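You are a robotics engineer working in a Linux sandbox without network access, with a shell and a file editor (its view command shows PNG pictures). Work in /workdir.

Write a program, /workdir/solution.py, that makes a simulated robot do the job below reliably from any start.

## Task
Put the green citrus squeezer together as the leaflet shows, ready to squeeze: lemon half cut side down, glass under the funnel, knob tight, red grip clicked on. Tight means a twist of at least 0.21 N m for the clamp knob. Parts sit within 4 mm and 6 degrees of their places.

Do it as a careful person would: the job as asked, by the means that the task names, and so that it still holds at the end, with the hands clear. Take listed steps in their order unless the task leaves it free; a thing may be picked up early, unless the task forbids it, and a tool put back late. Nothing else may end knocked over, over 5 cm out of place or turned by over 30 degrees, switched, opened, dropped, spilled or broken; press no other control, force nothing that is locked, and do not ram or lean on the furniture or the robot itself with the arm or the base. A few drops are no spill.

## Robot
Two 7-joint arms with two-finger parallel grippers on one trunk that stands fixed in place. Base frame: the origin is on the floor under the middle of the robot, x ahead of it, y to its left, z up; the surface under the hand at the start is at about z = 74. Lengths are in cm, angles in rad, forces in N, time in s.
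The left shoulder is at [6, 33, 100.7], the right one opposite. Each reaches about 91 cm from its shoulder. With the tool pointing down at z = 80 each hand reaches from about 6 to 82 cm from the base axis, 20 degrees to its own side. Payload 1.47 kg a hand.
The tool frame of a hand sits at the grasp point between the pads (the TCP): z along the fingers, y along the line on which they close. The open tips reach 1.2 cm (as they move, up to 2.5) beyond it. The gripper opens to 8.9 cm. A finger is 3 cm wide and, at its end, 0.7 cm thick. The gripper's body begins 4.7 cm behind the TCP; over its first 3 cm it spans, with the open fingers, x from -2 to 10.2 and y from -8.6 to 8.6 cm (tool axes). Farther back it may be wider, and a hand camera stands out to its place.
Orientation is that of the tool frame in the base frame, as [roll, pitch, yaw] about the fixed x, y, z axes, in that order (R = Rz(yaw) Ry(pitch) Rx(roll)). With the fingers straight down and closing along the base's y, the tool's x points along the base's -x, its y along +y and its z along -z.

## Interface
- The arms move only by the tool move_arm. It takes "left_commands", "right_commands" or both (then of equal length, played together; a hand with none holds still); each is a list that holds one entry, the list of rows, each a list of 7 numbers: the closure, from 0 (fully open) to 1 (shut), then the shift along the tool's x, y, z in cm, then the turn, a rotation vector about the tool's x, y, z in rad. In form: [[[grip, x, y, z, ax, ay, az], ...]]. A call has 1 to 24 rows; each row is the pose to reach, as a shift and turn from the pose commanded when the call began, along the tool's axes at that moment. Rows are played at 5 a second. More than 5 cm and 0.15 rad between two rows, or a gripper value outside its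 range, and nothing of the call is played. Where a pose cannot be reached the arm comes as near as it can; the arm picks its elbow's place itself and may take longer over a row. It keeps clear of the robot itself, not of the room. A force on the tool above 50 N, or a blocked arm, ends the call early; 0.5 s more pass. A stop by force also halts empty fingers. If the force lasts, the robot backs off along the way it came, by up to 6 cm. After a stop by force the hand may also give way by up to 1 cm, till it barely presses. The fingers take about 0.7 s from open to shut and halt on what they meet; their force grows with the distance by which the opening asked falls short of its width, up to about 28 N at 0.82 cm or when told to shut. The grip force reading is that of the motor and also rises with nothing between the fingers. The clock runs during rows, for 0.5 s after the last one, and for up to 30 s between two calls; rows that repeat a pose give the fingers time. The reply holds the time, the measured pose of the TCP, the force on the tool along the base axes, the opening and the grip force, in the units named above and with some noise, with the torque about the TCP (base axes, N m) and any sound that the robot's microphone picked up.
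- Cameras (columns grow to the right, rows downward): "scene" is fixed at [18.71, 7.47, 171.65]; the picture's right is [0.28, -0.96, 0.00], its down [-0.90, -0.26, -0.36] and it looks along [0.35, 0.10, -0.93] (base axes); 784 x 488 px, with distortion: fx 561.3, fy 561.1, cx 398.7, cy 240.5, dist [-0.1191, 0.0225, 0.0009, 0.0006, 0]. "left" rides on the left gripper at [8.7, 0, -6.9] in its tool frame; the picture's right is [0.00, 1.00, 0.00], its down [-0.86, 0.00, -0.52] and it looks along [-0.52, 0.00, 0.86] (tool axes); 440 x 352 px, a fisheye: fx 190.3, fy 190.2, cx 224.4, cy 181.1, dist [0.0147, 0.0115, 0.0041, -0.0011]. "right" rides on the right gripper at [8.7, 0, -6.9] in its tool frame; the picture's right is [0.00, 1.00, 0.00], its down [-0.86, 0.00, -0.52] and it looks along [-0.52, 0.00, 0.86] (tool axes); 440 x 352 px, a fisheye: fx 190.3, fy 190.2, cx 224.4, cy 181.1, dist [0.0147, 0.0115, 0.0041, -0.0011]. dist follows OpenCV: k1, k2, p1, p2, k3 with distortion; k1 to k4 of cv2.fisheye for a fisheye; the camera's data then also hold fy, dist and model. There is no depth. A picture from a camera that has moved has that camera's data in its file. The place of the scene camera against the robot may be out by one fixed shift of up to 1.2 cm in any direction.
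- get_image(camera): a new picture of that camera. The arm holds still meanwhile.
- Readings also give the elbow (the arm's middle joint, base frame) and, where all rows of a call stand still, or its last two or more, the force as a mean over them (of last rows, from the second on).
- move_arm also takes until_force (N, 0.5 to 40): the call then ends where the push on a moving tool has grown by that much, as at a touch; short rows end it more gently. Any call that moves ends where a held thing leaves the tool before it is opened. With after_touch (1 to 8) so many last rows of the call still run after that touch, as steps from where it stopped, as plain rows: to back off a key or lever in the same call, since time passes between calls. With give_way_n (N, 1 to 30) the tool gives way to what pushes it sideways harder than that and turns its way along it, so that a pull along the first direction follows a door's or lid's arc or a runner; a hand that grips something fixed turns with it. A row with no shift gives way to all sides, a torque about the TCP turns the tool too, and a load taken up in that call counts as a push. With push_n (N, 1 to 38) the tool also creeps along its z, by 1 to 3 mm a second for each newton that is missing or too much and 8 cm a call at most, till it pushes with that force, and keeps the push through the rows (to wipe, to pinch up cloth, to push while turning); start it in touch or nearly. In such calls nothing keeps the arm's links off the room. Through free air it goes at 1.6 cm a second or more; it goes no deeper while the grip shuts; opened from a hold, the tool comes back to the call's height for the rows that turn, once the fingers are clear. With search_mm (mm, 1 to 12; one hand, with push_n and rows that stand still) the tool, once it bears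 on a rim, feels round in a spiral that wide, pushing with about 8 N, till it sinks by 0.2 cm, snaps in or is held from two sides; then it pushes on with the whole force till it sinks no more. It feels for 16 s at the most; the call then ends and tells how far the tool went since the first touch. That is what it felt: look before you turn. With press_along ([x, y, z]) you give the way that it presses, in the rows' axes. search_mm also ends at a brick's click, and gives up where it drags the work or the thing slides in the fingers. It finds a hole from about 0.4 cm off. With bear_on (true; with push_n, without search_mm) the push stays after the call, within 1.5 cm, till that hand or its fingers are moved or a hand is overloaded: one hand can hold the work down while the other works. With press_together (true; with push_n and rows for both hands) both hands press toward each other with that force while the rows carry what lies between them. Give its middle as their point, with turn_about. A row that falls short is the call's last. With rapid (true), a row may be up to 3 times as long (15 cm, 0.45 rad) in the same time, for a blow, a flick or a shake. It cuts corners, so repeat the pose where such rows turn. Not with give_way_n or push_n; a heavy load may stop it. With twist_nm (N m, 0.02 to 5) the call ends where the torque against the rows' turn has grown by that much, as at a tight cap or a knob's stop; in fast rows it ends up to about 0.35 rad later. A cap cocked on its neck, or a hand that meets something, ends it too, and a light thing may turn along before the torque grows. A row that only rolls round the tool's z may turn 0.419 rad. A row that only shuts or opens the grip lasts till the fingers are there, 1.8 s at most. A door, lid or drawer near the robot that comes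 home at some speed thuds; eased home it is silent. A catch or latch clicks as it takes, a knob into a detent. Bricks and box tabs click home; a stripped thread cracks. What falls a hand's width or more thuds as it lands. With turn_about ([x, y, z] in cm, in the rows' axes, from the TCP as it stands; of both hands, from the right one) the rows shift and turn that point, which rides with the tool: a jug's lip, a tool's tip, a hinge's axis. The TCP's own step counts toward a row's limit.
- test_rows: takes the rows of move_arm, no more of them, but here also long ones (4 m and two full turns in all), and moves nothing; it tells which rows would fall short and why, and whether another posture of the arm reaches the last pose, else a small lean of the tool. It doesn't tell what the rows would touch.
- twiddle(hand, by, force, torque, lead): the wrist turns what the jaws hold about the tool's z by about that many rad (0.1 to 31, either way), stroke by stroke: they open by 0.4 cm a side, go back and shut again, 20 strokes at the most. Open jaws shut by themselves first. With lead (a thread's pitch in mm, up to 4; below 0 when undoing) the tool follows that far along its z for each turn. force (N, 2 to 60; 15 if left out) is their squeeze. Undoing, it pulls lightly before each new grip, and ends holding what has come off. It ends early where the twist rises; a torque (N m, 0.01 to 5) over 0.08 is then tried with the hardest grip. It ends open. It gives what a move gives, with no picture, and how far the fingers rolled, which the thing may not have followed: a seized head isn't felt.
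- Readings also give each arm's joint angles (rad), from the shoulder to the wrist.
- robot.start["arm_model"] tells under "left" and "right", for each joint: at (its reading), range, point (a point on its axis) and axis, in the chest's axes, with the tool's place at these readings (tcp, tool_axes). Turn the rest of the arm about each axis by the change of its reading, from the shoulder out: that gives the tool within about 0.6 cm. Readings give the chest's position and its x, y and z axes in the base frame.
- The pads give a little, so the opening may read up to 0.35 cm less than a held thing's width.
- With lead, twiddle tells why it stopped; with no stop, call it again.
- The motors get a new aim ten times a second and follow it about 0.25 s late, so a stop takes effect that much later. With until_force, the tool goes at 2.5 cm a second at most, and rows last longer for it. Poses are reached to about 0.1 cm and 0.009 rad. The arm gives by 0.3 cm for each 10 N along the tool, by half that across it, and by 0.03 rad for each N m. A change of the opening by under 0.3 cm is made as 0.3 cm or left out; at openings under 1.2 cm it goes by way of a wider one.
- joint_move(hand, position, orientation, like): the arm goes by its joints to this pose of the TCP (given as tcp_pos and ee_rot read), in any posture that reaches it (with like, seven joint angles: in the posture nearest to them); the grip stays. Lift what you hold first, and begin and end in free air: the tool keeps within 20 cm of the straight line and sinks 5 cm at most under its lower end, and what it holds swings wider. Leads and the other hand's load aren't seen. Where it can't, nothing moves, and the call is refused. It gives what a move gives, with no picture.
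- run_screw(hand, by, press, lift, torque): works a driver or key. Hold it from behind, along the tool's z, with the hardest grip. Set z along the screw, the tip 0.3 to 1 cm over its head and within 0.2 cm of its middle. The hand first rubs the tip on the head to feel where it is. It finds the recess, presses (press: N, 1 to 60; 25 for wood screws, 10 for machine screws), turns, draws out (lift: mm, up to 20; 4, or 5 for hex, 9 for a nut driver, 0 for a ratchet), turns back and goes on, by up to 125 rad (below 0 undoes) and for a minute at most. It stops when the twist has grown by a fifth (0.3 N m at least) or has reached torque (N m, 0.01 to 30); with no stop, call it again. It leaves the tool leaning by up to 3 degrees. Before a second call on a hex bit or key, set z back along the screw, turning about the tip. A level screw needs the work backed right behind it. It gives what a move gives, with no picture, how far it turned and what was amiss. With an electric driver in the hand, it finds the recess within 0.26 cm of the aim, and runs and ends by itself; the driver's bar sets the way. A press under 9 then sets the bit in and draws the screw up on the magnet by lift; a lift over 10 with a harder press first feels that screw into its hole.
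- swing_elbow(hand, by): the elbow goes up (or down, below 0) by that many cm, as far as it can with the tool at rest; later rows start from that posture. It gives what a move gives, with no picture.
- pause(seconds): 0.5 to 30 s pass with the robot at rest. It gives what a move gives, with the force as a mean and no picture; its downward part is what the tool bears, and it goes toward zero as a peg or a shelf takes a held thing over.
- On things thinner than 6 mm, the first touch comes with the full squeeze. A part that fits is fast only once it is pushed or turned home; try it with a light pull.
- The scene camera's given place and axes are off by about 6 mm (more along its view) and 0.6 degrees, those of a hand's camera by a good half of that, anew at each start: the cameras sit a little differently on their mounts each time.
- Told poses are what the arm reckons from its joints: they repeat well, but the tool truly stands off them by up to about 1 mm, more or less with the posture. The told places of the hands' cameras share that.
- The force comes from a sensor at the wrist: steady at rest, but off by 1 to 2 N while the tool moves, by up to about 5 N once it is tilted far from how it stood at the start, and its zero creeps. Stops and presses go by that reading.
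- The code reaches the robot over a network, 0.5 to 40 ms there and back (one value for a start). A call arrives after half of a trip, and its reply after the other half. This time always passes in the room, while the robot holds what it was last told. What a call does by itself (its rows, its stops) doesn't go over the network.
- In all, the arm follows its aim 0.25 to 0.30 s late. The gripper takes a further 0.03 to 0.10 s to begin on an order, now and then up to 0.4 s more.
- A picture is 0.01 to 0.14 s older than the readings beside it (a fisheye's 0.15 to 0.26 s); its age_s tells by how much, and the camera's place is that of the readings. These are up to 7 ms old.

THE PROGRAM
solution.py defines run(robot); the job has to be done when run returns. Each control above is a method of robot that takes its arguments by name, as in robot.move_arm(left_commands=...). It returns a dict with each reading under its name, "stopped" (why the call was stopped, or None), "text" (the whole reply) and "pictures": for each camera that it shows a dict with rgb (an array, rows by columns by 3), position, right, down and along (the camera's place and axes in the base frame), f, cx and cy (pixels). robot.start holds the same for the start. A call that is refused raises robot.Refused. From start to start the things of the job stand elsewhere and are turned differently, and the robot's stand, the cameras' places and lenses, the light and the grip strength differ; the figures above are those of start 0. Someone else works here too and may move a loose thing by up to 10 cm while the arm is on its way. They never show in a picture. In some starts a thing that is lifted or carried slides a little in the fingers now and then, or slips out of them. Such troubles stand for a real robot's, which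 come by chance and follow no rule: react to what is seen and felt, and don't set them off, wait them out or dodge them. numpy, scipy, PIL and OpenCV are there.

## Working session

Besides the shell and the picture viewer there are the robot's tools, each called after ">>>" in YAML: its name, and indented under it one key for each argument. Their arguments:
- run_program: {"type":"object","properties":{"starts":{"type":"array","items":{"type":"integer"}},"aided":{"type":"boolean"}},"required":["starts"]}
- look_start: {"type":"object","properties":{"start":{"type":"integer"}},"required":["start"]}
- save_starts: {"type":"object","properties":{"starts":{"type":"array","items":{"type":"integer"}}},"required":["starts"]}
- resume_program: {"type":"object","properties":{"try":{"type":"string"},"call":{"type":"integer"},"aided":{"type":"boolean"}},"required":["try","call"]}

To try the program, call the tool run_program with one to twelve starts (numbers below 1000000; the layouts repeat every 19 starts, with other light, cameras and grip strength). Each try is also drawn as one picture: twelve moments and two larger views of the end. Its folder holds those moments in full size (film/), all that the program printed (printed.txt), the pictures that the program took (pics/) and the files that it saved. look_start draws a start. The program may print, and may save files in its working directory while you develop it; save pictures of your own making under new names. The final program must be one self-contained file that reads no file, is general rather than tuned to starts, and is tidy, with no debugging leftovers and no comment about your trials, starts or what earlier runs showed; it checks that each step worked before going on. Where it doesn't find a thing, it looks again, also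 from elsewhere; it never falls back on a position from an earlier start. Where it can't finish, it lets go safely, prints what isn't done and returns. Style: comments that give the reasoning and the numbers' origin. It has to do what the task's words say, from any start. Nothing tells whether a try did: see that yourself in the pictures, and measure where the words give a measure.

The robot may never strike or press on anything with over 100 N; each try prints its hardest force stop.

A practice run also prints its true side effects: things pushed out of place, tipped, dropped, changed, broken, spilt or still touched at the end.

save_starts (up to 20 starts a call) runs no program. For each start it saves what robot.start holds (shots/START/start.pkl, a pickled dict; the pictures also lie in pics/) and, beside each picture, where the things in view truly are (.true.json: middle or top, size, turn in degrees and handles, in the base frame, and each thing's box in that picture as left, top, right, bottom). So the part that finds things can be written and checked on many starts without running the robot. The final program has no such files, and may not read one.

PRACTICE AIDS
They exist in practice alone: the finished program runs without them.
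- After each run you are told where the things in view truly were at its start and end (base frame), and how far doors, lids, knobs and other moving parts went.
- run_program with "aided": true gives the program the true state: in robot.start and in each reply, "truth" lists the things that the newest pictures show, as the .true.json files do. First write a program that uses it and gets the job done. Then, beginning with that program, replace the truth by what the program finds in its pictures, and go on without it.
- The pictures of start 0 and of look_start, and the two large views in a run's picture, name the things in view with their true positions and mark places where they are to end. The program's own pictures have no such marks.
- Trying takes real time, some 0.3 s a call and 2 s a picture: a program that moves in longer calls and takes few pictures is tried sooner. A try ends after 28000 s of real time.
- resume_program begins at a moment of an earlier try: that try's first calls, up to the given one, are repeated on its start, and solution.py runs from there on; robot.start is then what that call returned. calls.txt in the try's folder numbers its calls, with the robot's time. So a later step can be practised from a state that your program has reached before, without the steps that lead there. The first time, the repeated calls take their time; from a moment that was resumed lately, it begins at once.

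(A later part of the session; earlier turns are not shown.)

```bash
cd /workdir && cat src/90_job.py; cat dev/drv.py dev/mk.sh dev/n.sh dev/ed.py
```

```text
# ---------------------------------------------------------------- the job

PITCH = 0.125  # of the stud's thread
TIGHT = 0.33  # N m: the task's 0.21 with room for the thread's own friction of 0.05 and the sensor's noise
PRESSES = pinches(0, GRIP_LENGTH, (0, 40, 55, 70))  # shut fingers on the top of the red grip


class Job(Watcher):
    def __init__(self, robot):
        super().__init__(robot)
        self.grasp = self.first_seen = None  # how the carried part is held, and how its hand's camera saw that
        self.wary = 0  # how many more small steps the knob is to be turned in

    # ---- taking a part

    def seat_costs(self, step, hand, holds, gap):
        room = self.room(hand, step.part, parked=True)
        stops = [step.stops(turn, hold) for hold in holds for turn in step.turns]
        return ease(self.arms[hand], self.rest[hand], stops, room, gap + 1).reshape(len(holds), -1)

    def ways_to_take(self, part, at, costs):
        """The hands, grasps and turns with which the part can be taken at this pose, the easiest first."""
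        ways, turns = [], PICK_TURNS.get(part.kind, [(turn, 0) for turn in ROUND])
        for hand in HANDS:
            room = self.room(hand, part, parked=True)
            for grasp, cost in zip(GRASPS[part.kind], costs[hand]):
                if np.isfinite(cost):
                    stops = [pick_stops(at @ turn @ grasp.at) for turn, _ in turns]
                    total = ease(self.arms[hand], self.rest[hand], stops, room, grasp.opening)
                    total += cost + grasp.cost + np.array([wider for _, wider in turns])
                    ways += [(total[i], hand, grasp, *turns[i]) for i in np.argsort(total)[:2] if np.isfinite(total[i])]
        return [way[1:] for way in sorted(ways, key=lambda way: way[0])]

    def seatable(self, step):
        grasps = GRASPS[step.part.kind]
        return {hand: self.seat_costs(step, hand, [g.at for g in grasps], grasps[0].width).min(1) for hand in HANDS}

    def fetch(self, step, skip=0):
        """Take the part so that it can go onto its seat; where no grasp does for both, stand it elsewhere first."""
        part, costs = step.part, self.seatable(step)
        ways = self.ways_to_take(part, part.pose, costs)
        if not ways:
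            self.pick(part, self.ways_to_take(part, part.pose, {hand: np.zeros(len(costs[hand])) for hand in HANDS}))
            self.set_down(step)
            ways = self.ways_to_take(part, part.pose, costs)
        self.pick(part, ways[min(skip, len(ways) - 1):] if ways else [])

    def reach_for(self, part, ways):
        """Bring a hand over the part by the first of the ways that has a path."""
        for hand, grasp, turn, wider in ways[:6]:
            goal = part.pose @ turn @ grasp.at
            self.park(other(hand))
            try:
                self.travel(hand, [backed(goal, HOVER)], lambda hover: straight(hover, goal), grasp.opening + wider)
                return hand, grasp, turn
            except NoWay:
                continue
        raise Stuck(f"no hand gets at the {part.kind}")

    def check_part(self, part, picture):
        """Measure the part once more from just above it: someone may have moved it meanwhile."""
        kept = part.pose
        if part.kind == "rod":
            view = TopView(picture)
            poses = [spun("rod", kept, a) for a in np.arange(-4, 5) * 0.025]
            score, part.pose = max((likeness("rod", at, [view], 1) for at in poses), key=lambda r: r[0])
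        else:
            score = measure(on_table(part, 0.3, 0.05), [picture], self.things)
        self.note("hover", part.kind, score, (inv(kept) @ part.pose))
        if score < 0.35:
            part.pose = kept
            raise Moved([part])
        if part.kind == "grip" and face_grip(part, [picture], self.things):
            raise Stuck("the grip lies the other way round")

    def pick(self, part, ways):
        hand, grasp, turn = self.reach_for(part, ways)
        picture, hover = self.snap(hand), self.tool(hand)
        self.check_part(part, picture)
        self.check_loose(picture, part)
        goal = part.pose @ turn @ grasp.at
        self.line(hand, backed(goal, HOVER - 1))
        if self.feel(hand, goal[:3, 3] - self.tool(hand)[:3, 3], force=6) > 0.4:
            self.line(hand, hover, 1.2)
            raise Moved([part])
        self.line(hand, goal)
        self.jaws(hand, grasp.width - 0.4 if part.kind == "lemon" else 0)  # the lemon is soft
        gap = self.gap(hand)
        self.note("closed", part.kind, gap, self.reading(hand, "gripper_force"))
        if abs(gap - grasp.width) > dict(dish=0.17, lemon=0.5).get(part.kind, 0.3):
            self.jaws(hand, grasp.opening)
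            self.line(hand, hover, 1.2)
            return self.wrong_width(part, gap)
        # The jaws have centred the part between them; across that it stayed where it was measured.
        held = inv(self.tool(hand)) @ part.pose @ turn
        part.pose, part.carrier, self.grasp = shifted(held, -(held @ grasp.at)[1, 3] * EY), hand, grasp
        self.line(hand, self.tool(hand))
        picture = self.snap(hand)
        self.first_seen = self.seen_in_hand(part, part.pose, picture, (0.1, 0.05, 0.1, 0.01, 0.02, 0.01))
        self.carry(hand, 4 * EZ)
        self.check_hold(part, self.snap(hand))

    def wrong_width(self, part, gap):
        """The jaws tell what pictures may confuse: the rod's two ends, and dish from strainer."""
        twin = next((t for t in self.things if t.kind == "strainer" and t not in self.fitted), None)
        if part.kind == "rod" and 1.3 < gap < 1.9:
            part.pose = spun("rod", part.pose, np.pi)
        elif part.kind == "dish" and twin and abs(gap - GRASPS["strainer"][0].width) < 0.12:
            part.pose, twin.pose = twin.pose, part.pose
        else:
            raise Moved([part])
        raise Stuck(f"the {part.kind} isn't as it looked")

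    # ---- holding it

    def seen_in_hand(self, part, near, picture, doubt):
        """The part as the hand's own camera sees it; the doubt's z is down the pads and its y is their axis."""
        ghost, up = Thing(part.kind, near, part.carrier), picture.tools[part.carrier][2]
        pivot = pose((0, 0, 1.5), EY * np.arctan2(-up[0], -up[2]))
        measure(Unknown(ghost, doubt, pivot), [picture], [t for t in self.things if t is not part])
        return ghost

    def check_hold(self, part, picture):
        """Follow a part that has slid or swung between the pads.

        One camera misjudges a part a little, but always alike, so only the change since it was taken counts;
        and only where the old outline has lost its edges, as a slide of 2 mm makes it.
        """
        seen = self.seen_in_hand(part, self.first_seen.pose, picture, (0.03, 0.01, 0.35, 0.003, 0.06, 0.003))
        others = [t for t in self.things if t is not part]
        before, now = (np.prod(support(ghost, [picture], others)) for ghost in (self.first_seen, seen))
        self.note("hold", before, now, seen.pose @ inv(self.first_seen.pose), seen.middle - self.first_seen.middle)
        if before < 0.6 * now:
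            self.note("SLID")
            part.pose, self.first_seen = seen.pose @ inv(self.first_seen.pose) @ part.pose, seen

    def play(self, hand, poses, opening=None, **options):
        """Every move also checks that the hand still has its part."""
        stopped, part = super().play(hand, poses, opening, **options), self.load(hand)
        if part and ("left the tool" in (stopped or "") or self.gap(hand) < self.grasp.width - 0.55):
            self.let_go(hand)
            raise Moved([part])
        return stopped

    def carry(self, hand, way):
        self.line(hand, shifted(self.tool(hand), way), 1.2, rest=2)

    def let_go(self, hand):
        part = self.load(hand)
        part.pose, part.carrier = self.tool(hand) @ part.pose, None
        self.jaws(hand, self.grasp.width + 1.2)

    def release(self, hand):
        self.let_go(hand)
        self.line(hand, backed(self.tool(hand), 5), 1.2, rest=2)

    def free_places(self, part):
        """Places on the table with room for the part and the fingers, those in easy reach and close by first."""
        radius, here = part.shape.ball[1], self.tool(part.carrier)[:3, 3]
        points = GRID[::8, ::8][grown(self.top, -radius - 1)[::8, ::8]]
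        skin = np.vstack([apply(t.pose, t.shape.skin)[:, :2] for t in self.things if t is not part])
        clear = np.minimum(cKDTree(skin).query(points[:, :2])[0] - radius, 7)
        cost = 0.1 * np.linalg.norm(points - here, axis=1) + 0.2 * np.abs(points[:, 0] - 52) - clear
        places = []
        for i in np.argsort(cost):
            if clear[i] > 2 and len(places) < 8 and all(np.linalg.norm(points[i] - p) > 5 for p in places):
                places.append(points[i])
        return places

    def set_down(self, step):
        """Stand the carried part where it is easy to take for its seat."""
        part, hand, costs = step.part, step.part.carrier, self.seatable(step)
        hold, room = inv(part.pose), self.room(hand, parked=True)
        poses = [resting(part.kind, 0, 0, k * np.pi / 6) for k in range(12)]
        poses = [shifted(at, (place - apply(at, part.shape.ball[0])) * (1, 1, 0)) for place in self.free_places(part) for at in poses]
        cost = ease(self.arms[hand], self.rest[hand], [pick_stops(shifted(at @ hold, 0.3 * EZ)) for at in poses], room,
                    self.grasp.opening) + 0.02 * np.arange(len(poses))
        poses = [poses[i] for i in np.argsort(cost)[:30] if np.isfinite(cost[i])]
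        good = list(islice((at for at in poses if self.ways_to_take(part, at, costs)), 3))
        self.travel(hand, [shifted(at @ hold, 3 * EZ) for at in good or poses[:3]])
        self.feel(hand, -4.5 * EZ, 1.7)
        self.release(hand)
        flat = part.pose @ inv(LYING.get(part.kind, np.eye(4)))
        part.pose = resting(part.kind, *flat[:2, 3], yaw_of(flat))

    # ---- fitting it

    def insert(self, step):
        """Carry the part over its seat, look at both, and feel it down; returns how it is turned on the seat."""
        part, hand = step.part, step.part.carrier
        cost = self.seat_costs(step, hand, [inv(part.pose)], self.grasp.width)[0]
        turns = [step.turns[i] for i in np.argsort(cost)[:3] if np.isfinite(cost[i])]
        goals = [step.tool_at(step.lead + 1.5, turn, inv(part.pose)) for turn in turns]
        down = (step.short + 0.3 - step.lead - 1.5) * step.seat[:3, 2]
        goal = self.travel(hand, goals, lambda over: straight(over, shifted(over, down)))
        turn = next(turn for turn, over in zip(turns, goals) if over is goal)
        picture = self.snap(hand)
        self.check_hold(part, picture)
        self.check_stand(picture)
        self.settle(hand, step.tool_at(step.lead + 0.6, turn, inv(part.pose)))
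        if not self.lower(step, hand):
            self.carry(hand, (step.lead + 1.5 - self.height(step)) * step.seat[:3, 2])
            raise Stuck(f"the {part.kind} doesn't go home")
        return turn

    def height(self, step):
        """How far the carried part is above its seat."""
        return (inv(step.seat) @ self.tool(step.part.carrier) @ step.part.pose)[2, 3]

    def lower(self, step, hand):
        """Feel the part down to its seat; where it bears on a rim before that, feel round for the hole."""
        axis, past = step.seat[:3, 2], 0.0 if step.part.kind == "lemon" else 0.6
        for attempt in range(3):
            if attempt:
                self.jolted = True
                along = -self.tool(hand)[:3, :3].T @ axis
                self.play(hand, [self.tool(hand)], push_n=6, search_mm=4, press_along=along.tolist())
                self.note("searched", inv(step.seat) @ self.tool(hand) @ step.part.pose, self.reply["text"][:0])
            if self.height(step) > step.short + 0.3:
                self.feel(hand, (step.short - past - self.height(step)) * axis, past + 0.3)
            self.note("lowered", self.height(step), self.reading(hand, "contact_force"))
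            if self.height(step) < step.short + 0.35:
                return True
        return False

    def twist(self, hand):
        """The torque against tightening, about the stud."""
        lever = (self.tool(hand)[:3, 3] - self.stand.pose[:3, 3]) / 100
        return (self.reading(hand, "moment") + np.cross(lever, self.reading(hand, "contact_force")))[2]

    def arc(self, hand, middle, angle):
        """Poses that take the tool round the upright through middle; above 0 is clockwise, down the thread."""
        count, tool = int(np.ceil(abs(angle) / 0.135)), self.tool(hand)
        return [shifted(turned_about(tool, middle, -EZ * a), -EZ * PITCH * max(a, 0) / (2 * np.pi))
                for a in np.arange(1, count + 1) * angle / count]

    def free_arc(self, hand, knob, middle, direction):
        """How far the tool can go round that way before a joint ends or the hand meets the head."""
        arc = self.arc(hand, middle, direction * 4.05)
        arm, room, Q, free = self.arms[hand], self.room(hand, knob), self.joints(hand)[None], 0.0
        for at in arc:
            Q, error = arm.track(Q, at[None], 4)
            if error[0] > 0.08 or arm.room(Q)[0] < 0.1 or room.clearance(*arm.balls(Q, 4.3))[0] < 0.05:
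                break
            free += 4.05 / len(arc)
        return free

    def stroke(self, hand, knob, middle, idle):
        """Turn the held knob as far as the wrist goes; returns the angle, and whether the knob is tight.

        The stop by twist overshoots and turns back, so it only serves to tell that the knob has come down:
        from there it goes by 0.08 rad (0.07 N m) at a time, and the twist is read at rest.
        """
        start, room, turned = self.tool(hand), self.free_arc(hand, knob, middle, 1), 0.0
        for _ in range(80):
            if room - turned < 0.1:
                break
            if self.wary:
                self.play(hand, self.arc(hand, middle, 0.08))
            elif self.play(hand, self.arc(hand, middle, room - turned), twist_nm=0.12):
                self.wary = 8
            self.line(hand, self.tool(hand), rest=2)
            turned, twist = wrap(-yaw_of(self.tool(hand) @ inv(start)) - room / 2) + room / 2, self.twist(hand) - idle
            self.note("   twist", turned, twist, self.gap(hand), self.wary)
            if twist > TIGHT or (twist > 0.27 and self.gap(hand) > self.grasp.width + 0.2):  # the corners prise the jaws
                return turned, True
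            self.wary = 8 if twist > 0.1 else max(self.wary - 1, 0)
        return turned, False

    def screw(self, step):
        """Turn the knob down in strokes, taking it anew by its flats; the stud has about six turns of thread."""
        knob, hand, turned, self.wary = step.part, step.part.carrier, 0.0, 0
        middle, idle = (self.tool(hand) @ knob.pose)[:3, 3], self.twist(hand)
        for _ in range(60):
            self.note("stroke", turned, self.gap(hand), idle, self.height(step), self.reading(hand, "contact_force"))
            angle, tight = self.stroke(hand, knob, middle, idle)
            if tight:
                return
            turned += angle
            self.jaws(hand, 4.3)
            back = np.floor(self.free_arc(hand, knob, middle, -1) / (np.pi / 4)) * np.pi / 4
            if turned > 60 or not back:
                break
            self.play(hand, self.arc(hand, middle, -back))
            self.line(hand, self.tool(hand), rest=2)
            idle = self.twist(hand)
            self.jaws(hand, 0)
        raise Stuck("the knob doesn't get tight")

    def click(self, grip, hand):
        """Press the red grip home with the shut fingers, 2 mm (under 7 N) at a time, until it is heard to snap."""
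        axis, hands = grip.pose[:3, 2], (hand, other(hand))
        for hand in hands:
            poses = [shifted(grip.pose @ turn @ press.at, 2 * axis) for press in PRESSES for turn in ROUND]
            cost = ease(self.arms[hand], self.rest[hand], [[at, shifted(at, -2.5 * axis)] for at in poses],
                        self.room(hand, grip, parked=True), 0)
            cost += 0.5 * np.array([np.linalg.norm(rotvec((inv(self.tool(hand)) @ at)[:3, :3])) for at in poses])
            goals = [poses[i] for i in np.argsort(cost)[:4] if np.isfinite(cost[i])]
            if goals:
                break
        self.park(other(hand))
        self.travel(hand, goals, opening=0)
        idle = self.reading(hand, "contact_force")
        self.feel(hand, -3.5 * axis, force=3)
        for _ in range(30):
            push = (self.reading(hand, "contact_force") - idle) @ axis
            self.note("press", push, inv(grip.pose) @ self.tool(hand), self.sounds)
            if self.clicked or push > 42:
                break
            self.line(hand, shifted(self.tool(hand), -0.2 * axis), rest=1)
        self.line(hand, shifted(self.tool(hand), 3 * axis), 1)
        if not self.clicked:
            raise Stuck("the grip hasn't clicked")

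    @property
    def clicked(self):
        return any("snap" in sound or "click" in sound for sound in self.sounds)

    def check_seated(self, step, picture):
        part, kept = step.part, step.part.pose
        doubt = Unknown(part, (0.2, 0.2, 0.05, 0.03, 0.03, 0.04), pose(part.pose[:3, 3]))
        score = measure(doubt, [picture], self.things)
        self.note("seated", score, inv(kept) @ part.pose)
        part.pose = kept

    def measure_host(self, step):
        """The head has play on the column and the rod in its socket: measure them as they have come to sit."""
        host, kept = step.host, step.host.pose
        pictures = self.inspect(host)
        sigma = (0.1, 0.1, 0.05, 0.01, 0.01, 0.06) if host.kind == "head" else (0.1, 0.1, 0.1, 0.04, 0.04, 0.3)
        score = measure(Unknown(host, sigma, host.pose.copy()), pictures, self.things)
        self.note("host", host.kind, len(pictures), score, inv(kept) @ host.pose)

    def mount(self, step):
        part, trouble = step.part, None
        for attempt in range(10):
            try:
                if isinstance(trouble, Moved):
                    self.search(trouble.things)
                elif part.carrier:
                    self.set_down(step)
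                if self.jolted:
                    self.search_stand()
                if part.carrier is None:
                    if step.host is not self.stand:
                        self.measure_host(step)
                    self.fetch(step, attempt // 2)
                hand, turn = part.carrier, self.insert(step)
                self.sounds = []
                if part.kind == "knob":
                    self.screw(step)
                self.release(hand)
                part.pose = step.seat @ turn
                self.fitted.append(part)
                self.check_seated(step, self.snap(hand))
                if part.kind == "grip" and not self.clicked:
                    self.click(part, hand)
                return
            except Stuck as error:
                trouble = error
                self.note("TROUBLE", str(error), self.reply["stopped"], self.sounds)
                if part in self.fitted:
                    break
        raise Stuck(f"the {part.kind} isn't fitted: {trouble}")

    def step(self, kind, host, place):
        """The next step, with the loose part of its kind that is nearest to the stand."""
        loose = [t for t in self.things if t.kind == kind and t not in self.fitted]
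        if not loose:
            loose = [Thing(kind, self.stand.pose)]
            self.search(loose)
        part = min(loose, key=lambda t: np.linalg.norm(t.middle - self.stand.middle))
        return Step(part, next(t for t in [self.stand] + self.fitted if t.kind == host), place)
from rec import *
import traceback,os
Picture.taken=0
def fmt(x):
    if isinstance(x,np.ndarray) and x.shape==(4,4): return '['+' '.join('%.2f'%v for v in x[:3,3])+' | '+' '.join('%.1f'%v for v in np.degrees(rotvec(x[:3,:3])))+']'
    if isinstance(x,np.ndarray) and x.ndim: return '['+' '.join('%.2f'%v for v in x.ravel())+']'
    if isinstance(x,(float,np.floating,np.ndarray)): return '%.2f'%x
    return str(x)
class Dev(Job):
    tag=''
    def note(s,*w):
        with open('notes.txt','a') as f: print(f'{s.robot.n:4d} p{Picture.taken:<3d} {s.reply["clock"]:6.0f}',*map(fmt,w),file=f)
        if w[0] in('TROUBLE','SLID'): print(s.robot.n,s.tag,*[fmt(x)[:60] for x in w[1:]])
    def do(s,c,**a):
        r=super().do(c,**a)
        ex={k:v for k,v in r.items() if not k.startswith(('left_','right_','chest')) and k not in('text','pictures','truth','clock','arm_model') and v and 'joints allow' not in k}
        if ex: s.note('     >>',c,str(ex)[:260])
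        return r
    def snap(s,n):
        p=super().snap(n); p.number=Picture.taken=Picture.taken+1; e=entry(s,p,s.tag); e['fix']={h:s.cameras[h].fix for h in HANDS}; e['n']=p.number; e['call']=s.robot.n
        with open('pics.pkl','ab') as f: pickle.dump(e,f)
        return p
    def true(s,th):
        at=th.pose if th.carrier is None else s.tool(th.carrier)@th.pose
        m=apply(at,th.shape.ball[0]); c=[t for t in s.robot.truth or [] if NAMES.get(t['name'])==th.kind]
        if c:
            t=min(c,key=lambda t:np.linalg.norm(np.array(t['centre'])-m)); return f"true-mine {fmt(np.array(t['centre'])-m)} yaw {t['yaw']} tilt {t['tilt']}"
        return ''
    def check_hold(s,part,p):
        try: super().check_hold(part,p)
        finally: s.note('      ',s.true(part))
    def check_part(s,part,p):
        try: super().check_part(part,p)
        finally: s.note('      ',s.true(part))
    def check_seated(s,step,p):
        try: return super().check_seated(step,p)
        finally: s.note('      ',s.true(step.part),'| stand',s.true(s.stand))
    def reach_for(s,part,ways):
        h,g,t=super().reach_for(part,ways); T=s.tool(h); s.note('reach',part.kind,h,GRASPS[part.kind].index(g),len(ways),T[:3,3],'tilt',np.degrees(np.arccos(-T[2,2]))); return h,g,t
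    def save(s,k):
        r=s.robot; s.robot=None; rep=s.reply; s.reply={a:b for a,b in rep.items() if a!='pictures'}; s.n=r.n; s.taken=Picture.taken
        sh=[(t,t.shape) for t in s.things if t.kind in SHAPES]
        for t,_ in sh: t.shape=None
        pickle.dump(s,open(f'state_{k}.pkl','wb')); s.robot=r; s.reply=rep
        for t,x in sh: t.shape=x
        s.note('== state',k,'call',r.n,'cpu',round(time.process_time()))
def resume(robot,state):
    j=pickle.load(open(state,'rb')); j.robot=Counter(robot,j.n); j.reply=robot.start; Picture.taken=j.taken; j.grasp=None
    for t in j.things: t.shape=t.shape or SHAPES[t.kind]
    return j
def go(robot,state=None,upto=12):
    j=resume(robot,state) if state else Dev(Counter(robot))
    pickle.dump({k:v for k,v in robot.start.items() if k!='pictures'},open('start.pkl','wb'))
    try:
        if not state:
            j.tag='survey'; j.survey(); j.note('found',*[t.kind for t in j.things]); j.save(0)
        for k in range(len(j.fitted),upto):
            j.tag=f'{k}{STEPS[k][0]}'; j.mount(j.step(*STEPS[k])); j.save(k+1)
        if hasattr(j,'finish') and upto==12: j.tag='finish'; j.finish()
        for h in HANDS: j.park(h)
        print('DONE clock',j.reply['clock'],'cpu',round(time.process_time()))
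    except Stuck as e: print('STUCK',j.tag,j.robot.n,e)
    except Exception: print('CRASH',j.tag,j.robot.n,traceback.format_exc()[-700:])
def pics(run):
    d=f'/workdir/runs/{run}/'
    class R: start=pickle.load(open(d+'start.pkl','rb'))
    b=Mover(R); P={}
    with open(d+'pics.pkl','rb') as f:
        while True:
            try: e=pickle.load(f)
            except EOFError: break
            b.reply=e['read']; cam=Camera(e['cam']); cam.fix=e['fix'].get(e['cam'],np.eye(4))
            p=Picture(e['pic'],cam,{h:b.tool(h) for h in HANDS},{h:b.gap(h) for h in HANDS},{h:b.whole_arm(h) for h in HANDS})
            p.tag=e['tag']; p.truth=e['truth']; p.read=e['read']; p.things=[Thing(*t) for t in e['things']]; p.loads=[t for t in p.things if t.carrier]; p.call=e['call']; P[e['n']]=p
    return b,P
#!/bin/bash
cd /workdir; cat src/*.py > dev/lib.py
#!/bin/bash
# n.sh run from to
grep -v ' near \|== state' /workdir/runs/$1/notes.txt | awk -v a=$2 -v b=$3 '$1>=a && $1<=b' | sed -e "s/move_arm {'stopped': 'stopped in//; s/the commanded pose.*//; s/true-mine//g; s/  */ /g" | cut -c1-${4:-150}
def edit(p,pairs):
    p='/workdir/'+p; s=open(p).read()
    for a,b in pairs:
        if isinstance(a,tuple):
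            i=s.index(a[0]); k=s.index(a[1],i) if a[1] else len(s); s=s[:i]+b+s[k:]
        else:
            assert s.count(a)==1,(p,s.count(a),a); s=s.replace(a,b)
    open(p,'w').write(s)
```

```bash
cd /workdir && ls runs | tr '\n' ' '; echo; ls runs/026*| head -30; cat dev/rec.py dev/aid.py dev/g2.py dev/g3.py dev/x1.py dev/x3.py dev/v1.py
```

```text
002_start5 003_start0 004_start0 005_start11 006_start0 007_start0 008_start0 009_start0 010_start0 011_start0 012_start0 013_start0 014_start0 015_start0 016_start0 017_start0 018_start0 019_start0 020_start0 021_start0 021_start1 022_start21 022_start22 022_start23 022_start24 022_start25 022_start26 022_start27 022_start28 022_start29 022_start30 022_start31 022_start32 023_start33 023_start34 023_start35 023_start36 023_start37 024_start0 024_start2 025_start0 025_start2 026_start38 026_start39 026_start40 026_start41 026_start42 026_start43 026_start44 026_start45 026_start46 026_start47 027_start42 
runs/026_start38:
calls.txt
film
film.png
notes.txt
pics
pics.pkl
printed.txt
solution.py
start.pkl
state_0.pkl
state_1.pkl
state_10.pkl
state_11.pkl
state_12.pkl
state_2.pkl
state_3.pkl
state_4.pkl
state_5.pkl
state_6.pkl
state_7.pkl
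state_8.pkl
state_9.pkl

runs/026_start39:
calls.txt
film
film.png
notes.txt
pics
from aid import *
class Counter:
    def __init__(s,r,n=0): s.r=r; s.n=n; s.start=r.start; s.Refused=r.Refused; s.truth=r.start.get('truth'); s.real=0
    def __getattr__(s,k):
        f=getattr(s.r,k)
        def g(**a):
            s.n+=1; t=time.time(); x=f(**a); s.real+=time.time()-t
            if 'truth' in x and k=='get_image': s.truth=x['truth']
            return x
        return g
def entry(b,p,tag=''):
    return dict(tag=tag,cam=p.camera.name,pic=p.data,read={k:v for k,v in b.reply.items() if k not in('pictures','arm_model','text','truth')},truth=b.robot.truth,things=[(t.kind,t.pose.copy(),t.carrier) for t in b.things if t.kind in SHAPES])
def load(run):
    d=pickle.load(open(f'/workdir/runs/{run}/log.pkl','rb'))
    class R: start=d['start']
    b=Mover(R); P=[]
    for e in d['log']:
        b.reply=e['read']
        p=Picture(e['pic'],b.cameras[e['cam']],{h:b.tool(h) for h in HANDS},{h:b.gap(h) for h in HANDS},{h:b.whole_arm(h) for h in HANDS})
        p.tag=e['tag']; p.truth=e['truth']; p.read=e['read']; p.things=[Thing(*t) for t in e['things']]; p.extra=e.get('extra'); P.append(p)
    b.truth=[]
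    for t in [t for p in P for t in p.truth or []]:
        if not any(u['name']==t['name'] and np.linalg.norm(np.subtract(u['centre'],t['centre']))<1 for u in b.truth): b.truth.append(t)
    return b,P
SURVEY=['021_start0','021_start1']+[f'022_start{s}' for s in range(21,33)]+[f'023_start{s}' for s in range(33,38)]
import sys; sys.path[:0]=['/workdir/dev','/workdir']
from lib import *
NAMES={'squeezer stand':'stand','drip dish':'dish','juice glass':'glass','spacer sleeve':'sleeve','funnel bracket':'bracket','juice funnel':'funnel','round strainer':'strainer','small lemon half':'lemon','squeezer head':'head','lever rod':'rod','clamp knob':'knob','lever grip':'grip'}
BACK=dict(stand=(4.7,0),bracket=(4.38,0),head=(3.9,0.55))
def conv(t):
    k=NAMES[t['name']]; x,y,z=t['centre']; a=np.radians(t['yaw']-90)
    if k in BACK:
        b,dy=BACK[k]; o=np.array([x,y,0])-b*heading(a)-dy*heading(a+np.pi/2)
        return Thing(k,resting(k,o[0],o[1],a))
    if k=='rod':
        a=np.radians(t['yaw']+180); o=np.array([x,y,0])-1.9*heading(a)
        return Thing(k,resting(k,o[0],o[1],a))
    return Thing(k,resting(k,x,y,a))
def board(xc,yc):
    return np.array([(xc-9.7+.4*z,yc+y,TABLE+z) for z in np.arange(0,27,1.2) for y in np.arange(-21,21.1,1.2)])
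def world(T):
    things=[conv(t) for t in T if t['name'] in NAMES]; pts=[np.zeros((0,3))]; wall=94
    for t in T:
        if t['name'] in NAMES: continue
        if 'citrus' in t['name']: pts.append(board(*t['centre'][:2])); wall=t['centre'][0]+9.7
        elif 'leaflet' not in t['name']:
            r=max(t['size'][:2] if t['tilt']<45 else t['size'])/2
            s=Shape(1,.8).lathe([(r,0),(r,t['foot_top_z'][1]-74)]); pts.append(s.skin+[*t['centre'][:2],74])
    return things,np.vstack(pts),wall
import pickle,time
from vt import rect,sheet,lab,proj
def load_log(fn,s):
    st=pickle.load(open(f'/workdir/shots/{s}/start.pkl','rb'))
    class R: start=st
    b=Body(R); out=[]
    for e in pickle.load(open(fn,'rb')):
        b.reply=e['read']
        p=Picture(e['pic'],b.cameras[e['cam']],{h:b.tool(h) for h in HANDS},{h:b.gap(h) for h in HANDS},{h:b.whole_arm(h) for h in HANDS})
        p.tag=e['tag']; p.truth=e['truth']; out.append(p)
    return b,out
def fixed_data(p):
    d=dict(p.data); F=p.frame; d.update(position=F[:3,3],right=F[:3,0],down=F[:3,1],along=F[:3,2]); return d
def show(p,things,target=None,half=6,n=400,others=None,text=None,dots=True):
    if target is None: target=apply(p.placed(things[0]),things[0].shape.ball[0])
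    im,v=rect(fixed_data(p),target,half,n,True)
    for k,t in enumerate(things if dots else []):
        s=Sighting(t,p,others if others is not None else things)
        if len(s.points):
            for u in proj(v,apply(p.placed(t),s.points)):
                if abs(u).max()<3000: cv2.circle(im,tuple(np.rint(u*16).astype(int)),12,[(0,0,255),(255,0,255),(255,128,0),(0,200,255)][k%4],-1,cv2.LINE_AA,4)
    return lab(im,text) if text is not None else im
def p6(T): return np.r_[T[:3,3].round(2),np.degrees(rotvec(T[:3,:3])).round(1)]
np.set_printoptions(suppress=True,linewidth=170,precision=3)
def load_run(fn,s=0,cal='cal0.pkl'):
    b,P=load_log(fn,s)
    if cal:
        fix,_=pickle.load(open('/workdir/dev/'+cal,'rb'))
        for h in HANDS: b.cameras[h].fix=fix[h]
    for p,e in zip(P,pickle.load(open(fn,'rb'))): p.things=[Thing(*t) for t in e['things']]; p.read=e['read']
    return b,P
from drv import *
import glob
# collect pictures near a kind with its true centre
def collect(kind,runs,maxd=32):
    out=[]
    for run in sorted(r.split('/')[-1] for a in runs for r in glob.glob('/workdir/runs/'+a+'*')):
        b,P=pics(run)
        for k,p in P.items():
            u=[u for u in p.truth if NAMES.get(u['name'])==kind]
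            if not p.tag.endswith(kind) or not u or u[0]['tilt']>10: continue
            c=np.array(u[0]['centre'])
            if np.linalg.norm(p.frame[:3,3]-c)>maxd: continue
            held=any(t.kind==kind for t in p.loads); me=[t for t in p.things if t.kind==kind]
            p.others=[(t.kind,t.pose,t.carrier) for t in p.things if t.kind!=kind]; p.things=p.loads=p.truth=None; p.c=c; p.name=f'{run[-2:]}:{k}'
            p.state='held' if held else 'seated' if c[2]>dict(glass=77.5,lemon=80,dish=75.5)[kind] else 'table'; p.mine=me[0].pose if me else None
            out.append(p)
    return out
if __name__=='__main__':
    for k in ('glass','lemon','dish'): pickle.dump(collect(k,['025','026']),open(k+'.pkl','wb'))
from drv import *
def test(kind,shape,half,label,doubt=.3):
    P=pickle.load(open(kind+'.pkl','rb')); res={}
    for p in P:
        if p.state=='held': continue
        oth=[Thing(*t) for t in p.others]
        rng=np.random.default_rng(1); th=Thing(kind,pose(p.c-(0,0,half)+np.r_[rng.normal(size=2)*.15,0]),shape=shape)
        sc=measure(on_table(th,doubt,0),[p],oth); e=th.pose[:2,3]-p.c[:2]; d=unit((p.c-p.frame[:3,3])[:2])
        res.setdefault(p.state,[]).append((e@d,e[0]*d[1]-e[1]*d[0],sc))
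    for s,r in res.items():
        r=np.array(r); print(label,s,len(r),'mean',r.mean(0).round(2),'sd',r.std(0).round(2),'max',np.abs(r[:,:2]).max(0).round(2),'min score',r[:,2].min().round(2))
if __name__=='__main__':
    test('glass',SHAPES['glass'],2.82,'old')
    for r0,r1,w in ((1.97,2.6,1),(2.1,2.64,1),(2.15,2.66,1),(2.1,2.64,0)):
        s=Shape().circle(2.64,5.65,.5).circle(2.31,5.65,.5).circle(1.85,1.04).circle(2.13,.1).lathe([(r0,0),(r1,5.62)],opaque=False,weight=w).solid(capped(frustum_planes(2.1,0,2.15,1),0,.5))
        test('glass',s,2.82,f'{r0} {r1} {w}')
    test('dish',SHAPES['dish'],.66,'dish')
    test('lemon',SHAPES['lemon'],1.7,'lemon')
from drv import *
def st(run,k):
    j=pickle.load(open(f'/workdir/runs/{run}/state_{k}.pkl','rb'))
    for t in j.things: t.shape=t.shape or SHAPES[t.kind]
    return j
if __name__=='__main__':
  b,P=pics('024_start0')
  last=None
  for n,p in P.items():
    t=[t['centre'] for t in p.truth if 'stand' in t['name']]
    if t and t[0]!=last: print(n,p.tag,p.call,p.read['clock'],t,p.tools[p.camera.name][:3,3]); last=t[0]
  j=st('024_start0',0); step=j.step(*STEPS[0]); print(j.seatable(step))
from x1 import *
j=st('026_start42',8); s=j.step(*STEPS[8]); costs=j.seatable(s); print({h:c.round(1) for h,c in costs.items()})
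z={h:np.zeros(len(costs[h])) for h in HANDS}
print([(h,GRASPS['head'].index(g)) for h,g,_,_ in j.ways_to_take(s.part,s.part.pose,costs)]); print([(h,GRASPS['head'].index(g)) for h,g,_,_ in j.ways_to_take(s.part,s.part.pose,z)])
print(p6(s.part.pose),[ (t.kind,t.middle.round(1)) for t in j.things if t.kind in('leaflet','other','stand')], len(j.others.shape.skin), j.wall)
for h in HANDS:
  room=j.room(h,s.part,parked=True); arm=j.arms[h]
  for i,g in enumerate(GRASPS['head']):
    o=[]
    for T in pick_stops(s.part.pose@g.at):
        Q,e=arm.solve(T[None],j.rest[h]); o+=['(%.1f %.2f %.1f)'%(e[0],arm.room(Q)[0],room.clearance(*arm.balls(Q,g.opening))[0])]
    print(h,i,*o)
from drv import *
import sys
# v1.py out run:pic:kind ...   close-up of the believed thing
ims=[]; cache={}
for a in sys.argv[1:]:
    run,n,kind,*half=a.split(':')
    if run not in cache: cache={run:pics(run)[1]}
    p=cache[run][int(n)]
    th=[t for t in p.things if t.kind==kind]
    if kind=='raw': ims.append(lab(cv2.resize(p.rgb[...,::-1],(400,320)).copy(),a[-12:])); ims[-1]=np.vstack([ims[-1],np.zeros((80,400,3),np.uint8)]); continue
    tg=None
    if not th:
        u=[u for u in p.truth if NAMES.get(u['name'])==kind]; tg=np.array(u[0]['centre'])
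    ims.append(show(p,th,target=tg,half=float(half[0]) if half else 6,others=p.things,text=a[-20:]))
sheet(ims,min(4,len(ims)),'../v/v1.png')
```

```bash
cd /workdir && for r in runs/026_start{38,39,41,43,46,42}; do grep -h ' seated ' $r/notes.txt | awk '{printf "%s %s%s %s %s|%s %s %s; ", $5,"",$6,$7,$8,$10,$11,$12}'; echo; done | cut -c1-600; echo; grep -h 'twist\|stroke' runs/026_start38/notes.txt | tail -32 | cut -c1-110; cat runs/027_start42/printed.txt | cut -c1-160
```

```text
0.72 [0.01 0.01 0.04|0.2 -0.5 0.1]; 0.62 [-0.11 -0.00 0.02|-0.3 2.8 -0.0]; 0.74 [-0.24 -0.02 0.05|0.1 0.5 -0.0]; 0.65 [0.06 0.03 -0.04|-0.0 0.9 -0.1]; 0.75 [-0.19 0.09 -0.00|0.3 2.6 0.1]; 0.74 [-0.07 0.05 0.01|-0.2 1.9 -0.0]; 0.46 [0.26 0.05 0.04|0.2 0.1 -0.1]; 0.79 [-0.06 0.04 0.04|0.2 -1.1 0.0]; 0.61 [0.09 0.02 0.06|-0.1 -0.7 0.7]; 0.59 [-0.03 -0.00 -0.00|0.7 -0.6 -3.4]; 0.57 [0.06 -0.12 0.03|1.8 0.0 0.4]; 0.64 [0.15 -0.10 0.11|-0.2 0.9 0.4]; 
0.67 [-0.13 -0.01 -0.00|-0.5 0.0 0.0]; 0.57 [-0.12 0.01 0.03|-0.6 0.8 0.1]; 0.75 [-0.05 0.00 -0.04|0.4 0.4 0.0]; 0.62 [0.02 -0.08 -0.10|-0.0 1.2 0.6]; 0.65 [-0.21 -0.02 -0.04|1.9 -3.5 -0.1]; 0.69 [-0.07 0.07 0.00|1.0 -0.5 0.0]; 0.46 [0.24 0.10 0.03|0.3 0.1 -0.0]; 0.71 [0.02 -0.01 -0.01|-0.4 -1.4 0.0]; 0.57 [0.12 -0.05 0.05|-0.3 -0.2 0.1]; 0.49 [-0.03 -0.02 -0.00|0.7 -0.5 -3.7]; 0.65 [-0.02 -0.12 0.02|2.0 -0.3 0.2]; 0.82 [0.02 -0.09 -0.07|0.2 -0.1 -0.0]; 
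0.64 [-0.03 0.08 -0.01|0.8 -0.1 -0.0]; 0.64 [-0.16 -0.04 0.06|-0.3 2.0 1.6]; 0.75 [-0.14 0.10 0.04|-0.5 0.8 -0.0]; 0.58 [-0.02 -0.01 -0.03|0.4 1.2 0.1]; 0.61 [-0.16 -0.08 -0.09|-0.8 -2.9 -1.5]; 0.78 [0.08 -0.02 0.07|0.2 -2.0 0.1]; 0.58 [0.32 -0.03 0.03|-0.4 0.4 -0.0]; 0.76 [0.14 -0.10 0.02|-1.2 -0.4 0.0]; 0.48 [0.15 0.14 0.04|0.2 -0.2 0.2]; 0.56 [0.00 -0.04 -0.02|-0.2 1.1 1.9]; 0.69 [-0.07 0.01 -0.02|1.7 -0.9 -1.0]; 0.80 [0.11 -0.14 0.13|0.3 0.2 0.1]; 
0.63 [-0.26 -0.03 0.02|0.4 -0.2 -0.1]; 0.58 [-0.16 0.00 -0.03|-0.0 3.4 0.1]; 0.76 [0.04 0.07 -0.04|-0.0 -0.6 -0.0]; 0.57 [0.02 -0.00 0.01|1.1 1.9 0.2]; 0.68 [-0.23 -0.00 -0.06|-0.4 2.2 0.2]; 0.65 [-0.04 0.02 0.04|0.8 1.4 -0.0]; 0.35 [0.21 0.01 0.03|0.1 0.2 -0.5]; 0.73 [-0.01 -0.03 -0.01|-0.2 0.7 -0.0]; 0.58 [0.00 0.03 0.03|0.2 0.8 0.9]; 0.58 [0.02 0.03 -0.03|1.2 0.1 1.3]; 0.59 [-0.17 0.03 -0.07|0.5 -0.2 -0.2]; 0.75 [0.42 0.01 0.36|-0.1 0.7 0.1]; 
0.67 [-0.14 0.04 0.00|0.4 -0.4 -0.1]; 0.58 [-0.23 0.03 0.05|-0.2 2.4 0.5]; 0.74 [-0.01 0.01 -0.02|0.4 -0.7 -0.0]; 0.63 [-0.01 0.00 -0.02|-0.0 1.1 0.4]; 0.64 [-0.13 0.09 -0.07|0.2 2.4 0.4]; 0.69 [0.06 -0.05 0.09|0.2 -2.0 1.0]; 0.45 [0.34 0.12 0.03|-0.2 -0.1 -0.0]; 0.52 [0.21 -0.54 0.07|0.4 1.6 -0.0]; 0.51 [-0.06 0.07 0.06|-0.3 -0.4 0.2]; 0.62 [-0.09 -0.05 -0.01|-0.1 -0.2 2.3]; 0.64 [-0.14 0.07 -0.06|2.2 -2.7 -1.3]; 0.76 [0.23 -0.20 0.15|0.5 -0.2 -0.1]; 
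0.72 [-0.05 0.02 0.03|0.1 0.0 -0.2]; 0.56 [-0.21 -0.01 -0.01|0.0 3.0 -0.0]; 0.82 [-0.06 -0.04 -0.00|0.0 -0.3 0.0]; 0.61 [0.07 0.03 0.02|-0.4 1.2 0.2]; 0.67 [-0.15 -0.09 -0.08|-1.0 -2.6 0.0]; 0.56 [0.40 -0.07 0.12|0.2 -4.9 1.8]; 0.56 [0.21 -0.15 0.01|0.2 0.1 0.0]; 0.70 [-0.00 -0.07 0.07|-0.4 -1.0 -0.0]; 

 287 p72     574    twist 3.91 0.02 3.18 0
 292 p72     586 stroke 5.80 3.11 0.01 0.65 [0.70 -0.60 0.20]
 295 p72     594    twist 3.92 0.00 3.11 0
 300 p72     604 stroke 9.71 3.18 -0.00 0.65 [-2.30 1.30 1.90]
 303 p72     612    twist 4.05 0.03 3.18 0
 308 p72     624 stroke 13.76 3.11 0.01 0.49 [3.50 -2.10 -0.20]
 311 p72     632    twist 3.91 0.01 3.11 0
 316 p72     643 stroke 17.67 3.18 0.00 0.41 [0.90 -1.20 0.20]
 319 p72     652    twist 3.91 0.04 3.18 0
 324 p72     663 stroke 21.59 3.11 -0.00 0.28 [1.80 -1.40 0.10]
 327 p72     672    twist 3.92 -0.01 3.11 0
 332 p72     683 stroke 25.50 3.18 -0.00 0.24 [1.60 -2.00 0.00]
 335 p72     692    twist 3.92 0.03 3.18 0
 340 p72     702 stroke 29.42 3.07 0.01 0.15 [-2.90 2.50 0.80]
 343 p72     710    twist 3.92 0.01 3.07 0
 348 p72     721 stroke 33.34 3.18 -0.00 0.06 [2.80 -2.30 0.10]
 351 p72     730    twist 3.62 0.05 3.18 8
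 353 p72     732    twist 3.70 0.05 3.18 7
 355 p72     734    twist 3.78 0.15 3.18 6
 357 p72     736    twist 3.86 0.19 3.18 8
 362 p72     746 stroke 37.19 3.07 0.01 0.03 [0.80 -0.90 0.10]
 364 p72     748    twist 0.07 0.17 3.07 8
 366 p72     750    twist 0.15 0.21 3.07 8
 368 p72     751    twist 0.23 0.18 3.07 8
 370 p72     753    twist 0.31 0.23 3.07 8
 372 p72     755    twist 0.39 0.21 3.07 8
 374 p72     757    twist 0.47 0.28 3.07 8
 376 p72     759    twist 0.55 0.28 3.07 8
 378 p72     761    twist 0.63 0.26 3.07 8
 380 p72     763    twist 0.71 0.30 3.07 8
 382 p72     765    twist 0.79 0.32 3.07 8
 384 p72     767    twist 0.87 0.37 3.07 8
0.5 5.2:5.20/0.1 4.8:4.81/0.1 4.5:4.55/1.2 4.2:4.49/7.4
[70.2, -2.9, 79.6] 0 4.49
[70.2, -2.9, 79.6] 0 4.49 6.7
0.9 5.2:5.20/0.1 4.8:4.81/0.1 4.5:4.53/0.1 4.2:4.32/2.2
[70.3, -2.9, 79.6] 0 4.32
[70.2, -2.9, 79.6] 0 4.32 1.9
1.3 4.8:4.81/0.0 4.5:4.49/0.1 4.2:4.21/0.1 3.9:4.07/4.8
[70.2, -2.9, 79.7] 0 4.07
[70.2, -2.9, 79.6] 0 4.07 5.0
```

```bash
cd /workdir/dev && export OMP_NUM_THREADS=1 OPENBLAS_NUM_THREADS=1 && python x3.py 2>&1 | cut -c1-200; cat ../runs/026_start42/printed.txt | cut -c1-150 | head -8
```

```text
{'left': array([0.1, 0.1, 0.1, 0.1, inf, inf, inf, inf, inf, inf, 0.7, 0.4, 0.1, 0.1]), 'right': array([0.2, 0.2, inf, inf, inf, inf, inf, inf, inf, inf, inf, inf, 0.2, 0.2])}
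[('right', 0), ('right', 13)]
[('right', 0), ('right', 13)]
[  75.34   14.85   74.08    0.     -0.   -127.7 ] [('stand', array([58.3, 10.2, 86.1])), ('leaflet', array([86.9, 11.5, 87.6])), ('other', array([36.1,  8. , 42.5]))] 4341 98.5638074862261
left 0 (0.0 0.76 -3.0) (0.0 0.79 0.4) (0.0 0.75 0.5)
left 1 (0.0 0.70 -2.3) (0.0 0.71 1.7) (0.0 0.68 1.6)
left 2 (0.0 0.56 -0.1) (0.0 0.54 3.0) (0.0 0.53 3.0)
left 3 (0.0 0.29 3.0) (0.0 0.07 3.0) (0.0 0.21 3.0)
left 4 (1.4 0.09 2.7) (2.1 -0.05 3.0) (1.5 0.04 3.0)
left 5 (3.5 -0.15 3.0) (5.2 0.16 3.0) (3.8 -0.21 3.0)
left 6 (5.9 0.13 3.0) (8.0 -0.11 3.0) (5.9 0.09 3.0)
left 7 (5.9 0.13 3.0) (8.0 -0.11 3.0) (5.9 0.09 3.0)
left 8 (3.5 -0.15 2.7) (5.2 0.16 3.0) (3.8 -0.21 2.9)
left 9 (1.4 0.09 2.9) (2.1 -0.05 3.0) (1.5 0.04 3.0)
left 10 (0.0 0.29 3.0) (0.0 0.07 3.0) (0.0 0.20 3.0)
left 11 (0.0 0.56 -0.1) (0.0 0.54 3.0) (0.0 0.53 3.0)
left 12 (0.0 0.70 -2.3) (0.0 0.71 1.7) (0.0 0.68 1.6)
left 13 (0.0 0.75 -3.0) (0.0 0.79 0.4) (0.0 0.75 0.5)
right 0 (0.0 0.41 0.9) (0.0 0.79 0.4) (0.0 0.43 1.4)
right 1 (2.1 0.20 0.6) (0.0 0.11 1.7) (2.1 0.17 1.1)
right 2 (6.1 -0.17 -0.6) (5.2 -0.14 -0.1) (6.1 -0.22 -0.5)
right 3 (10.7 0.13 -1.7) (10.2 0.04 -1.9) (10.6 0.08 -1.7)
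right 4 (15.3 -0.20 -1.1) (13.6 0.27 -2.3) (14.8 -0.25 -1.4)
right 5 (20.0 0.18 -0.1) (17.5 -0.29 -3.5) (20.3 0.13 1.2)
right 6 (22.9 -0.06 0.8) (27.3 -0.23 0.3) (24.3 -0.12 0.7)
right 7 (22.9 -0.06 0.4) (27.3 -0.23 0.5) (24.3 -0.12 1.3)
right 8 (20.0 0.18 -0.1) (17.5 -0.29 -3.6) (20.3 0.13 -0.1)
right 9 (15.3 -0.20 -1.1) (13.6 0.20 -2.3) (14.8 -0.25 -1.4)
right 10 (10.7 0.13 -1.7) (10.2 0.04 -1.9) (10.6 0.08 -1.7)
right 11 (6.1 -0.17 -0.6) (5.2 -0.14 -0.1) (6.1 -0.22 -0.5)
right 12 (2.1 0.20 0.6) (0.0 0.11 1.7) (2.1 0.17 1.1)
right 13 (0.0 0.41 0.9) (0.0 0.52 0.4) (0.0 0.43 1.4)
64 0dish the dish not where expected None []
245 8head no hand gets at the head None []
245 8head no hand gets at the head None []
245 8head no hand gets at the head None []
245 8head no hand gets at the head None []
245 8head no hand gets at the head None []
245 8head no hand gets at the head None []
245 8head no hand gets at the head None []
```

```bash
cd /workdir && for r in runs/026_start{38,39,41,42,43,46}; do grep -h -A1 ' seated ' $r/notes.txt | grep true-mine | sed -n '5,7p' | sed 's/.*true-mine \(\[[^]]*\]\) yaw [^ ]* tilt \([^ ]*\) | stand.*/\1 \2/' | tr '\n' ';'; echo; done; dev/n.sh 026_start42 195 228; for r in runs/026_start{39,41,43,46}; do grep -h 'twist' $r/notes.txt | grep -v '>>' | tail -12 | awk '{printf "%s ", $6}'; echo; done
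```

```text
[0.07 -0.03 -0.07] 2;[0.17 -0.03 0.03] 2;[-0.03 -0.03 0.04] 2;
[0.04 -0.15 -0.17] 2;[0.04 0.05 -0.07] 2;[-0.17 0.05 -0.06] 2;
[0.07 -0.02 -0.06] 2;[0.07 -0.01 0.04] 2;[-0.03 0.19 0.05] 2;
[0.06 -0.12 -0.12] 2;[0.06 -0.12 0.18] 8;[-0.45 -0.02 0.20] 8;
[0.11 -0.01 -0.14] 2;[0.01 -0.01 -0.04] 2;[0.01 0.09 -0.02] 2;
[0.07 -0.04 -0.05] 2;[-0.03 0.06 0.05] 2;[-0.14 -0.04 0.07] 2;
 196 p52 431 closed lemon 4.53 2.80
 200 p54 434 hold 27.49 40.24 [0.15 0.00 -0.13 | -0.0 -4.7 0.0] [0.05 0.00 -0.13]
 200 p54 434 [-0.07 -0.05 0.04] yaw 158.0 tilt 0
 202 p55 439 hold 25.33 30.03 [0.10 -0.00 -0.02 | 0.0 -2.5 -0.0] [0.04 -0.00 -0.02]
 202 p55 439 [-0.04 -0.09 -0.02] yaw 172.0 tilt 0
 202 p55 439 stand 0.59 0.67 179.29 [-0.06 -0.11 -0.01]
 205 p55 442 lowered 0.98 [0.00 0.00 0.50]
 208 p56 445 seated 0.56 [0.21 -0.15 0.01 | 0.2 0.1 0.0]
 208 p56 445 [-0.45 -0.02 0.20] yaw 172.0 tilt 8 | stand [-0.06 -0.21 -0.30] yaw -90.0 tilt 0
 211 p56 459 reach sleeve left 0 20 [61.15 31.99 84.01] tilt 37.93
 212 p57 459 hover sleeve 0.73 [0.01 0.07 -0.00 | 0.0 0.0 0.0]
 212 p57 459 [-0.03 -0.21 -0.12] yaw 40.0 tilt 0
 216 p57 465 closed sleeve 2.88 27.40
 220 p59 467 hold 44.31 45.88 [0.01 -0.00 0.01 | 0.0 -0.4 -0.0] [-0.01 -0.00 0.01]
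 220 p59 467 [0.01 -0.23 -0.15] yaw 40.0 tilt 0
 224 p60 481 hold 51.58 53.73 [-0.02 0.00 0.00 | -0.0 0.5 0.0] [0.01 0.00 -0.01]
 224 p60 481 [0.12 -0.04 -0.16] yaw 145.0 tilt 0
 224 p60 481 stand 0.51 0.59 138.84 [0.05 -0.08 0.01]
 227 p60 484 >> move_arm {'stopped': "stopped in row 7 (left hand): the force on the tool changed by as much as was asked; 
 228 p60 486 >> move_arm {'stopped': "stopped in row 2 (left hand): the force on the tool changed by as much as was asked; 
 228 p60 486 lowered 10.52 [-1.00 -0.70 0.20]
-0.05 0.02 0.05 0.08 0.06 0.09 0.08 0.18 0.20 0.25 0.32 0.33 
-0.02 0.02 0.04 0.02 -0.07 0.08 0.10 0.16 0.18 0.26 0.21 0.48 
0.02 0.02 0.05 0.02 0.01 0.00 -0.09 0.11 0.15 0.12 0.07 0.37 
0.05 0.04 0.05 0.05 0.05 0.03 0.07 -0.03 0.10 0.28 0.22 0.48 
```

```bash
cd /workdir && dev/n.sh 026_start42 160 192 170; for r in runs/026_start{38,39,41,43,46,47}; do grep -h -B6 -A0 ' seated ' $r/notes.txt | grep 'lowered' | sed -n '5,6p' | awk '{printf "%s %s %s %s; ", $5,$6,$7,$8}'; echo; done
```

```text
 160 p44 369 hold 114.03 114.88 [-0.00 0.00 0.01 | -0.0 0.2 -0.0] [0.01 0.00 0.01]
 160 p44 369 [0.02 -0.12 0.02] yaw 16.0 tilt 0
 163 p45 378 hold 111.40 112.79 [-0.01 -0.00 0.03 | 0.0 -0.1 0.0] [-0.02 -0.00 0.03]
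 163 p45 378 [-0.10 -0.06 -0.02] yaw -120.0 tilt 0
 163 p45 378 stand 0.57 0.60 268.00 [0.00 -0.08 -0.00]
 166 p45 382 >> move_arm {'stopped': "stopped in row 10 (left hand): the force on the tool changed by as much as was asked; 
 166 p45 382 lowered -0.09 [0.20 -0.50 0.80]
 169 p46 385 seated 0.67 [-0.15 -0.09 -0.08 | -1.0 -2.6 0.0]
 169 p46 385 [0.06 -0.12 -0.12] yaw -119.0 tilt 2 | stand [-0.06 -0.21 -0.30] yaw -90.0 tilt 0
 172 p46 400 reach strainer right 3 20 [63.61 -22.45 83.42] tilt 7.79
 173 p47 400 hover strainer 0.76 [-0.00 -0.07 0.02 | -0.0 -0.0 -0.0]
 173 p47 400 [-0.15 -0.14 -0.11] yaw -134.0 tilt 0
 177 p47 406 closed strainer 6.21 28.30
 181 p49 408 hold 127.19 142.11 [0.03 -0.00 -0.07 | -0.0 -0.3 0.0] [0.02 -0.00 -0.07]
 181 p49 408 [-0.06 -0.12 -0.13] yaw -135.0 tilt 0
 184 p50 415 hold 134.52 136.39 [0.02 -0.00 -0.02 | 0.0 -0.2 -0.0] [0.01 -0.00 -0.02]
 184 p50 415 [0.11 -0.03 -0.14] yaw -60.0 tilt 0
 184 p50 415 stand 0.58 0.66 183.93 [-0.03 -0.10 -0.01]
 187 p50 418 >> move_arm {'stopped': "stopped in row 4 (right hand): the force on the tool changed by as much as was asked; 
 187 p50 418 lowered 0.27 [-2.20 -1.00 2.10]
 190 p51 420 seated 0.56 [0.40 -0.07 0.12 | 0.2 -4.9 1.8]
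 190 p51 420 [0.06 -0.12 0.18] yaw -61.0 tilt 8 | stand [-0.06 -0.21 -0.30] yaw -90.0 tilt 0
 191 p51 426 reach lemon right 3 30 [69.34 -2.45 83.45] tilt 8.08
 192 p52 426 hover lemon 0.62 [-0.05 -0.07 0.02 | -0.0 -0.0 0.0]
 192 p52 426 [-0.13 -0.05 0.04] yaw 158.0 tilt 0
-0.11 [-0.40 0.00 1.20]; 0.07 [0.20 0.20 1.00]; 
-0.12 [-0.40 0.20 -0.10]; 0.06 [-0.70 -0.10 0.40]; 
-0.10 [-0.50 0.40 0.40]; 0.17 [0.20 0.30 0.40]; 
-0.10 [-0.60 0.10 -0.50]; -0.08 [-0.10 -0.30 1.10]; 
-0.03 [-0.50 -0.20 0.50]; -0.13 [0.00 0.70 0.10]; 
0.04 [-2.40 2.20 -0.50]; -0.11 [-0.60 0.40 -0.20]; 
```

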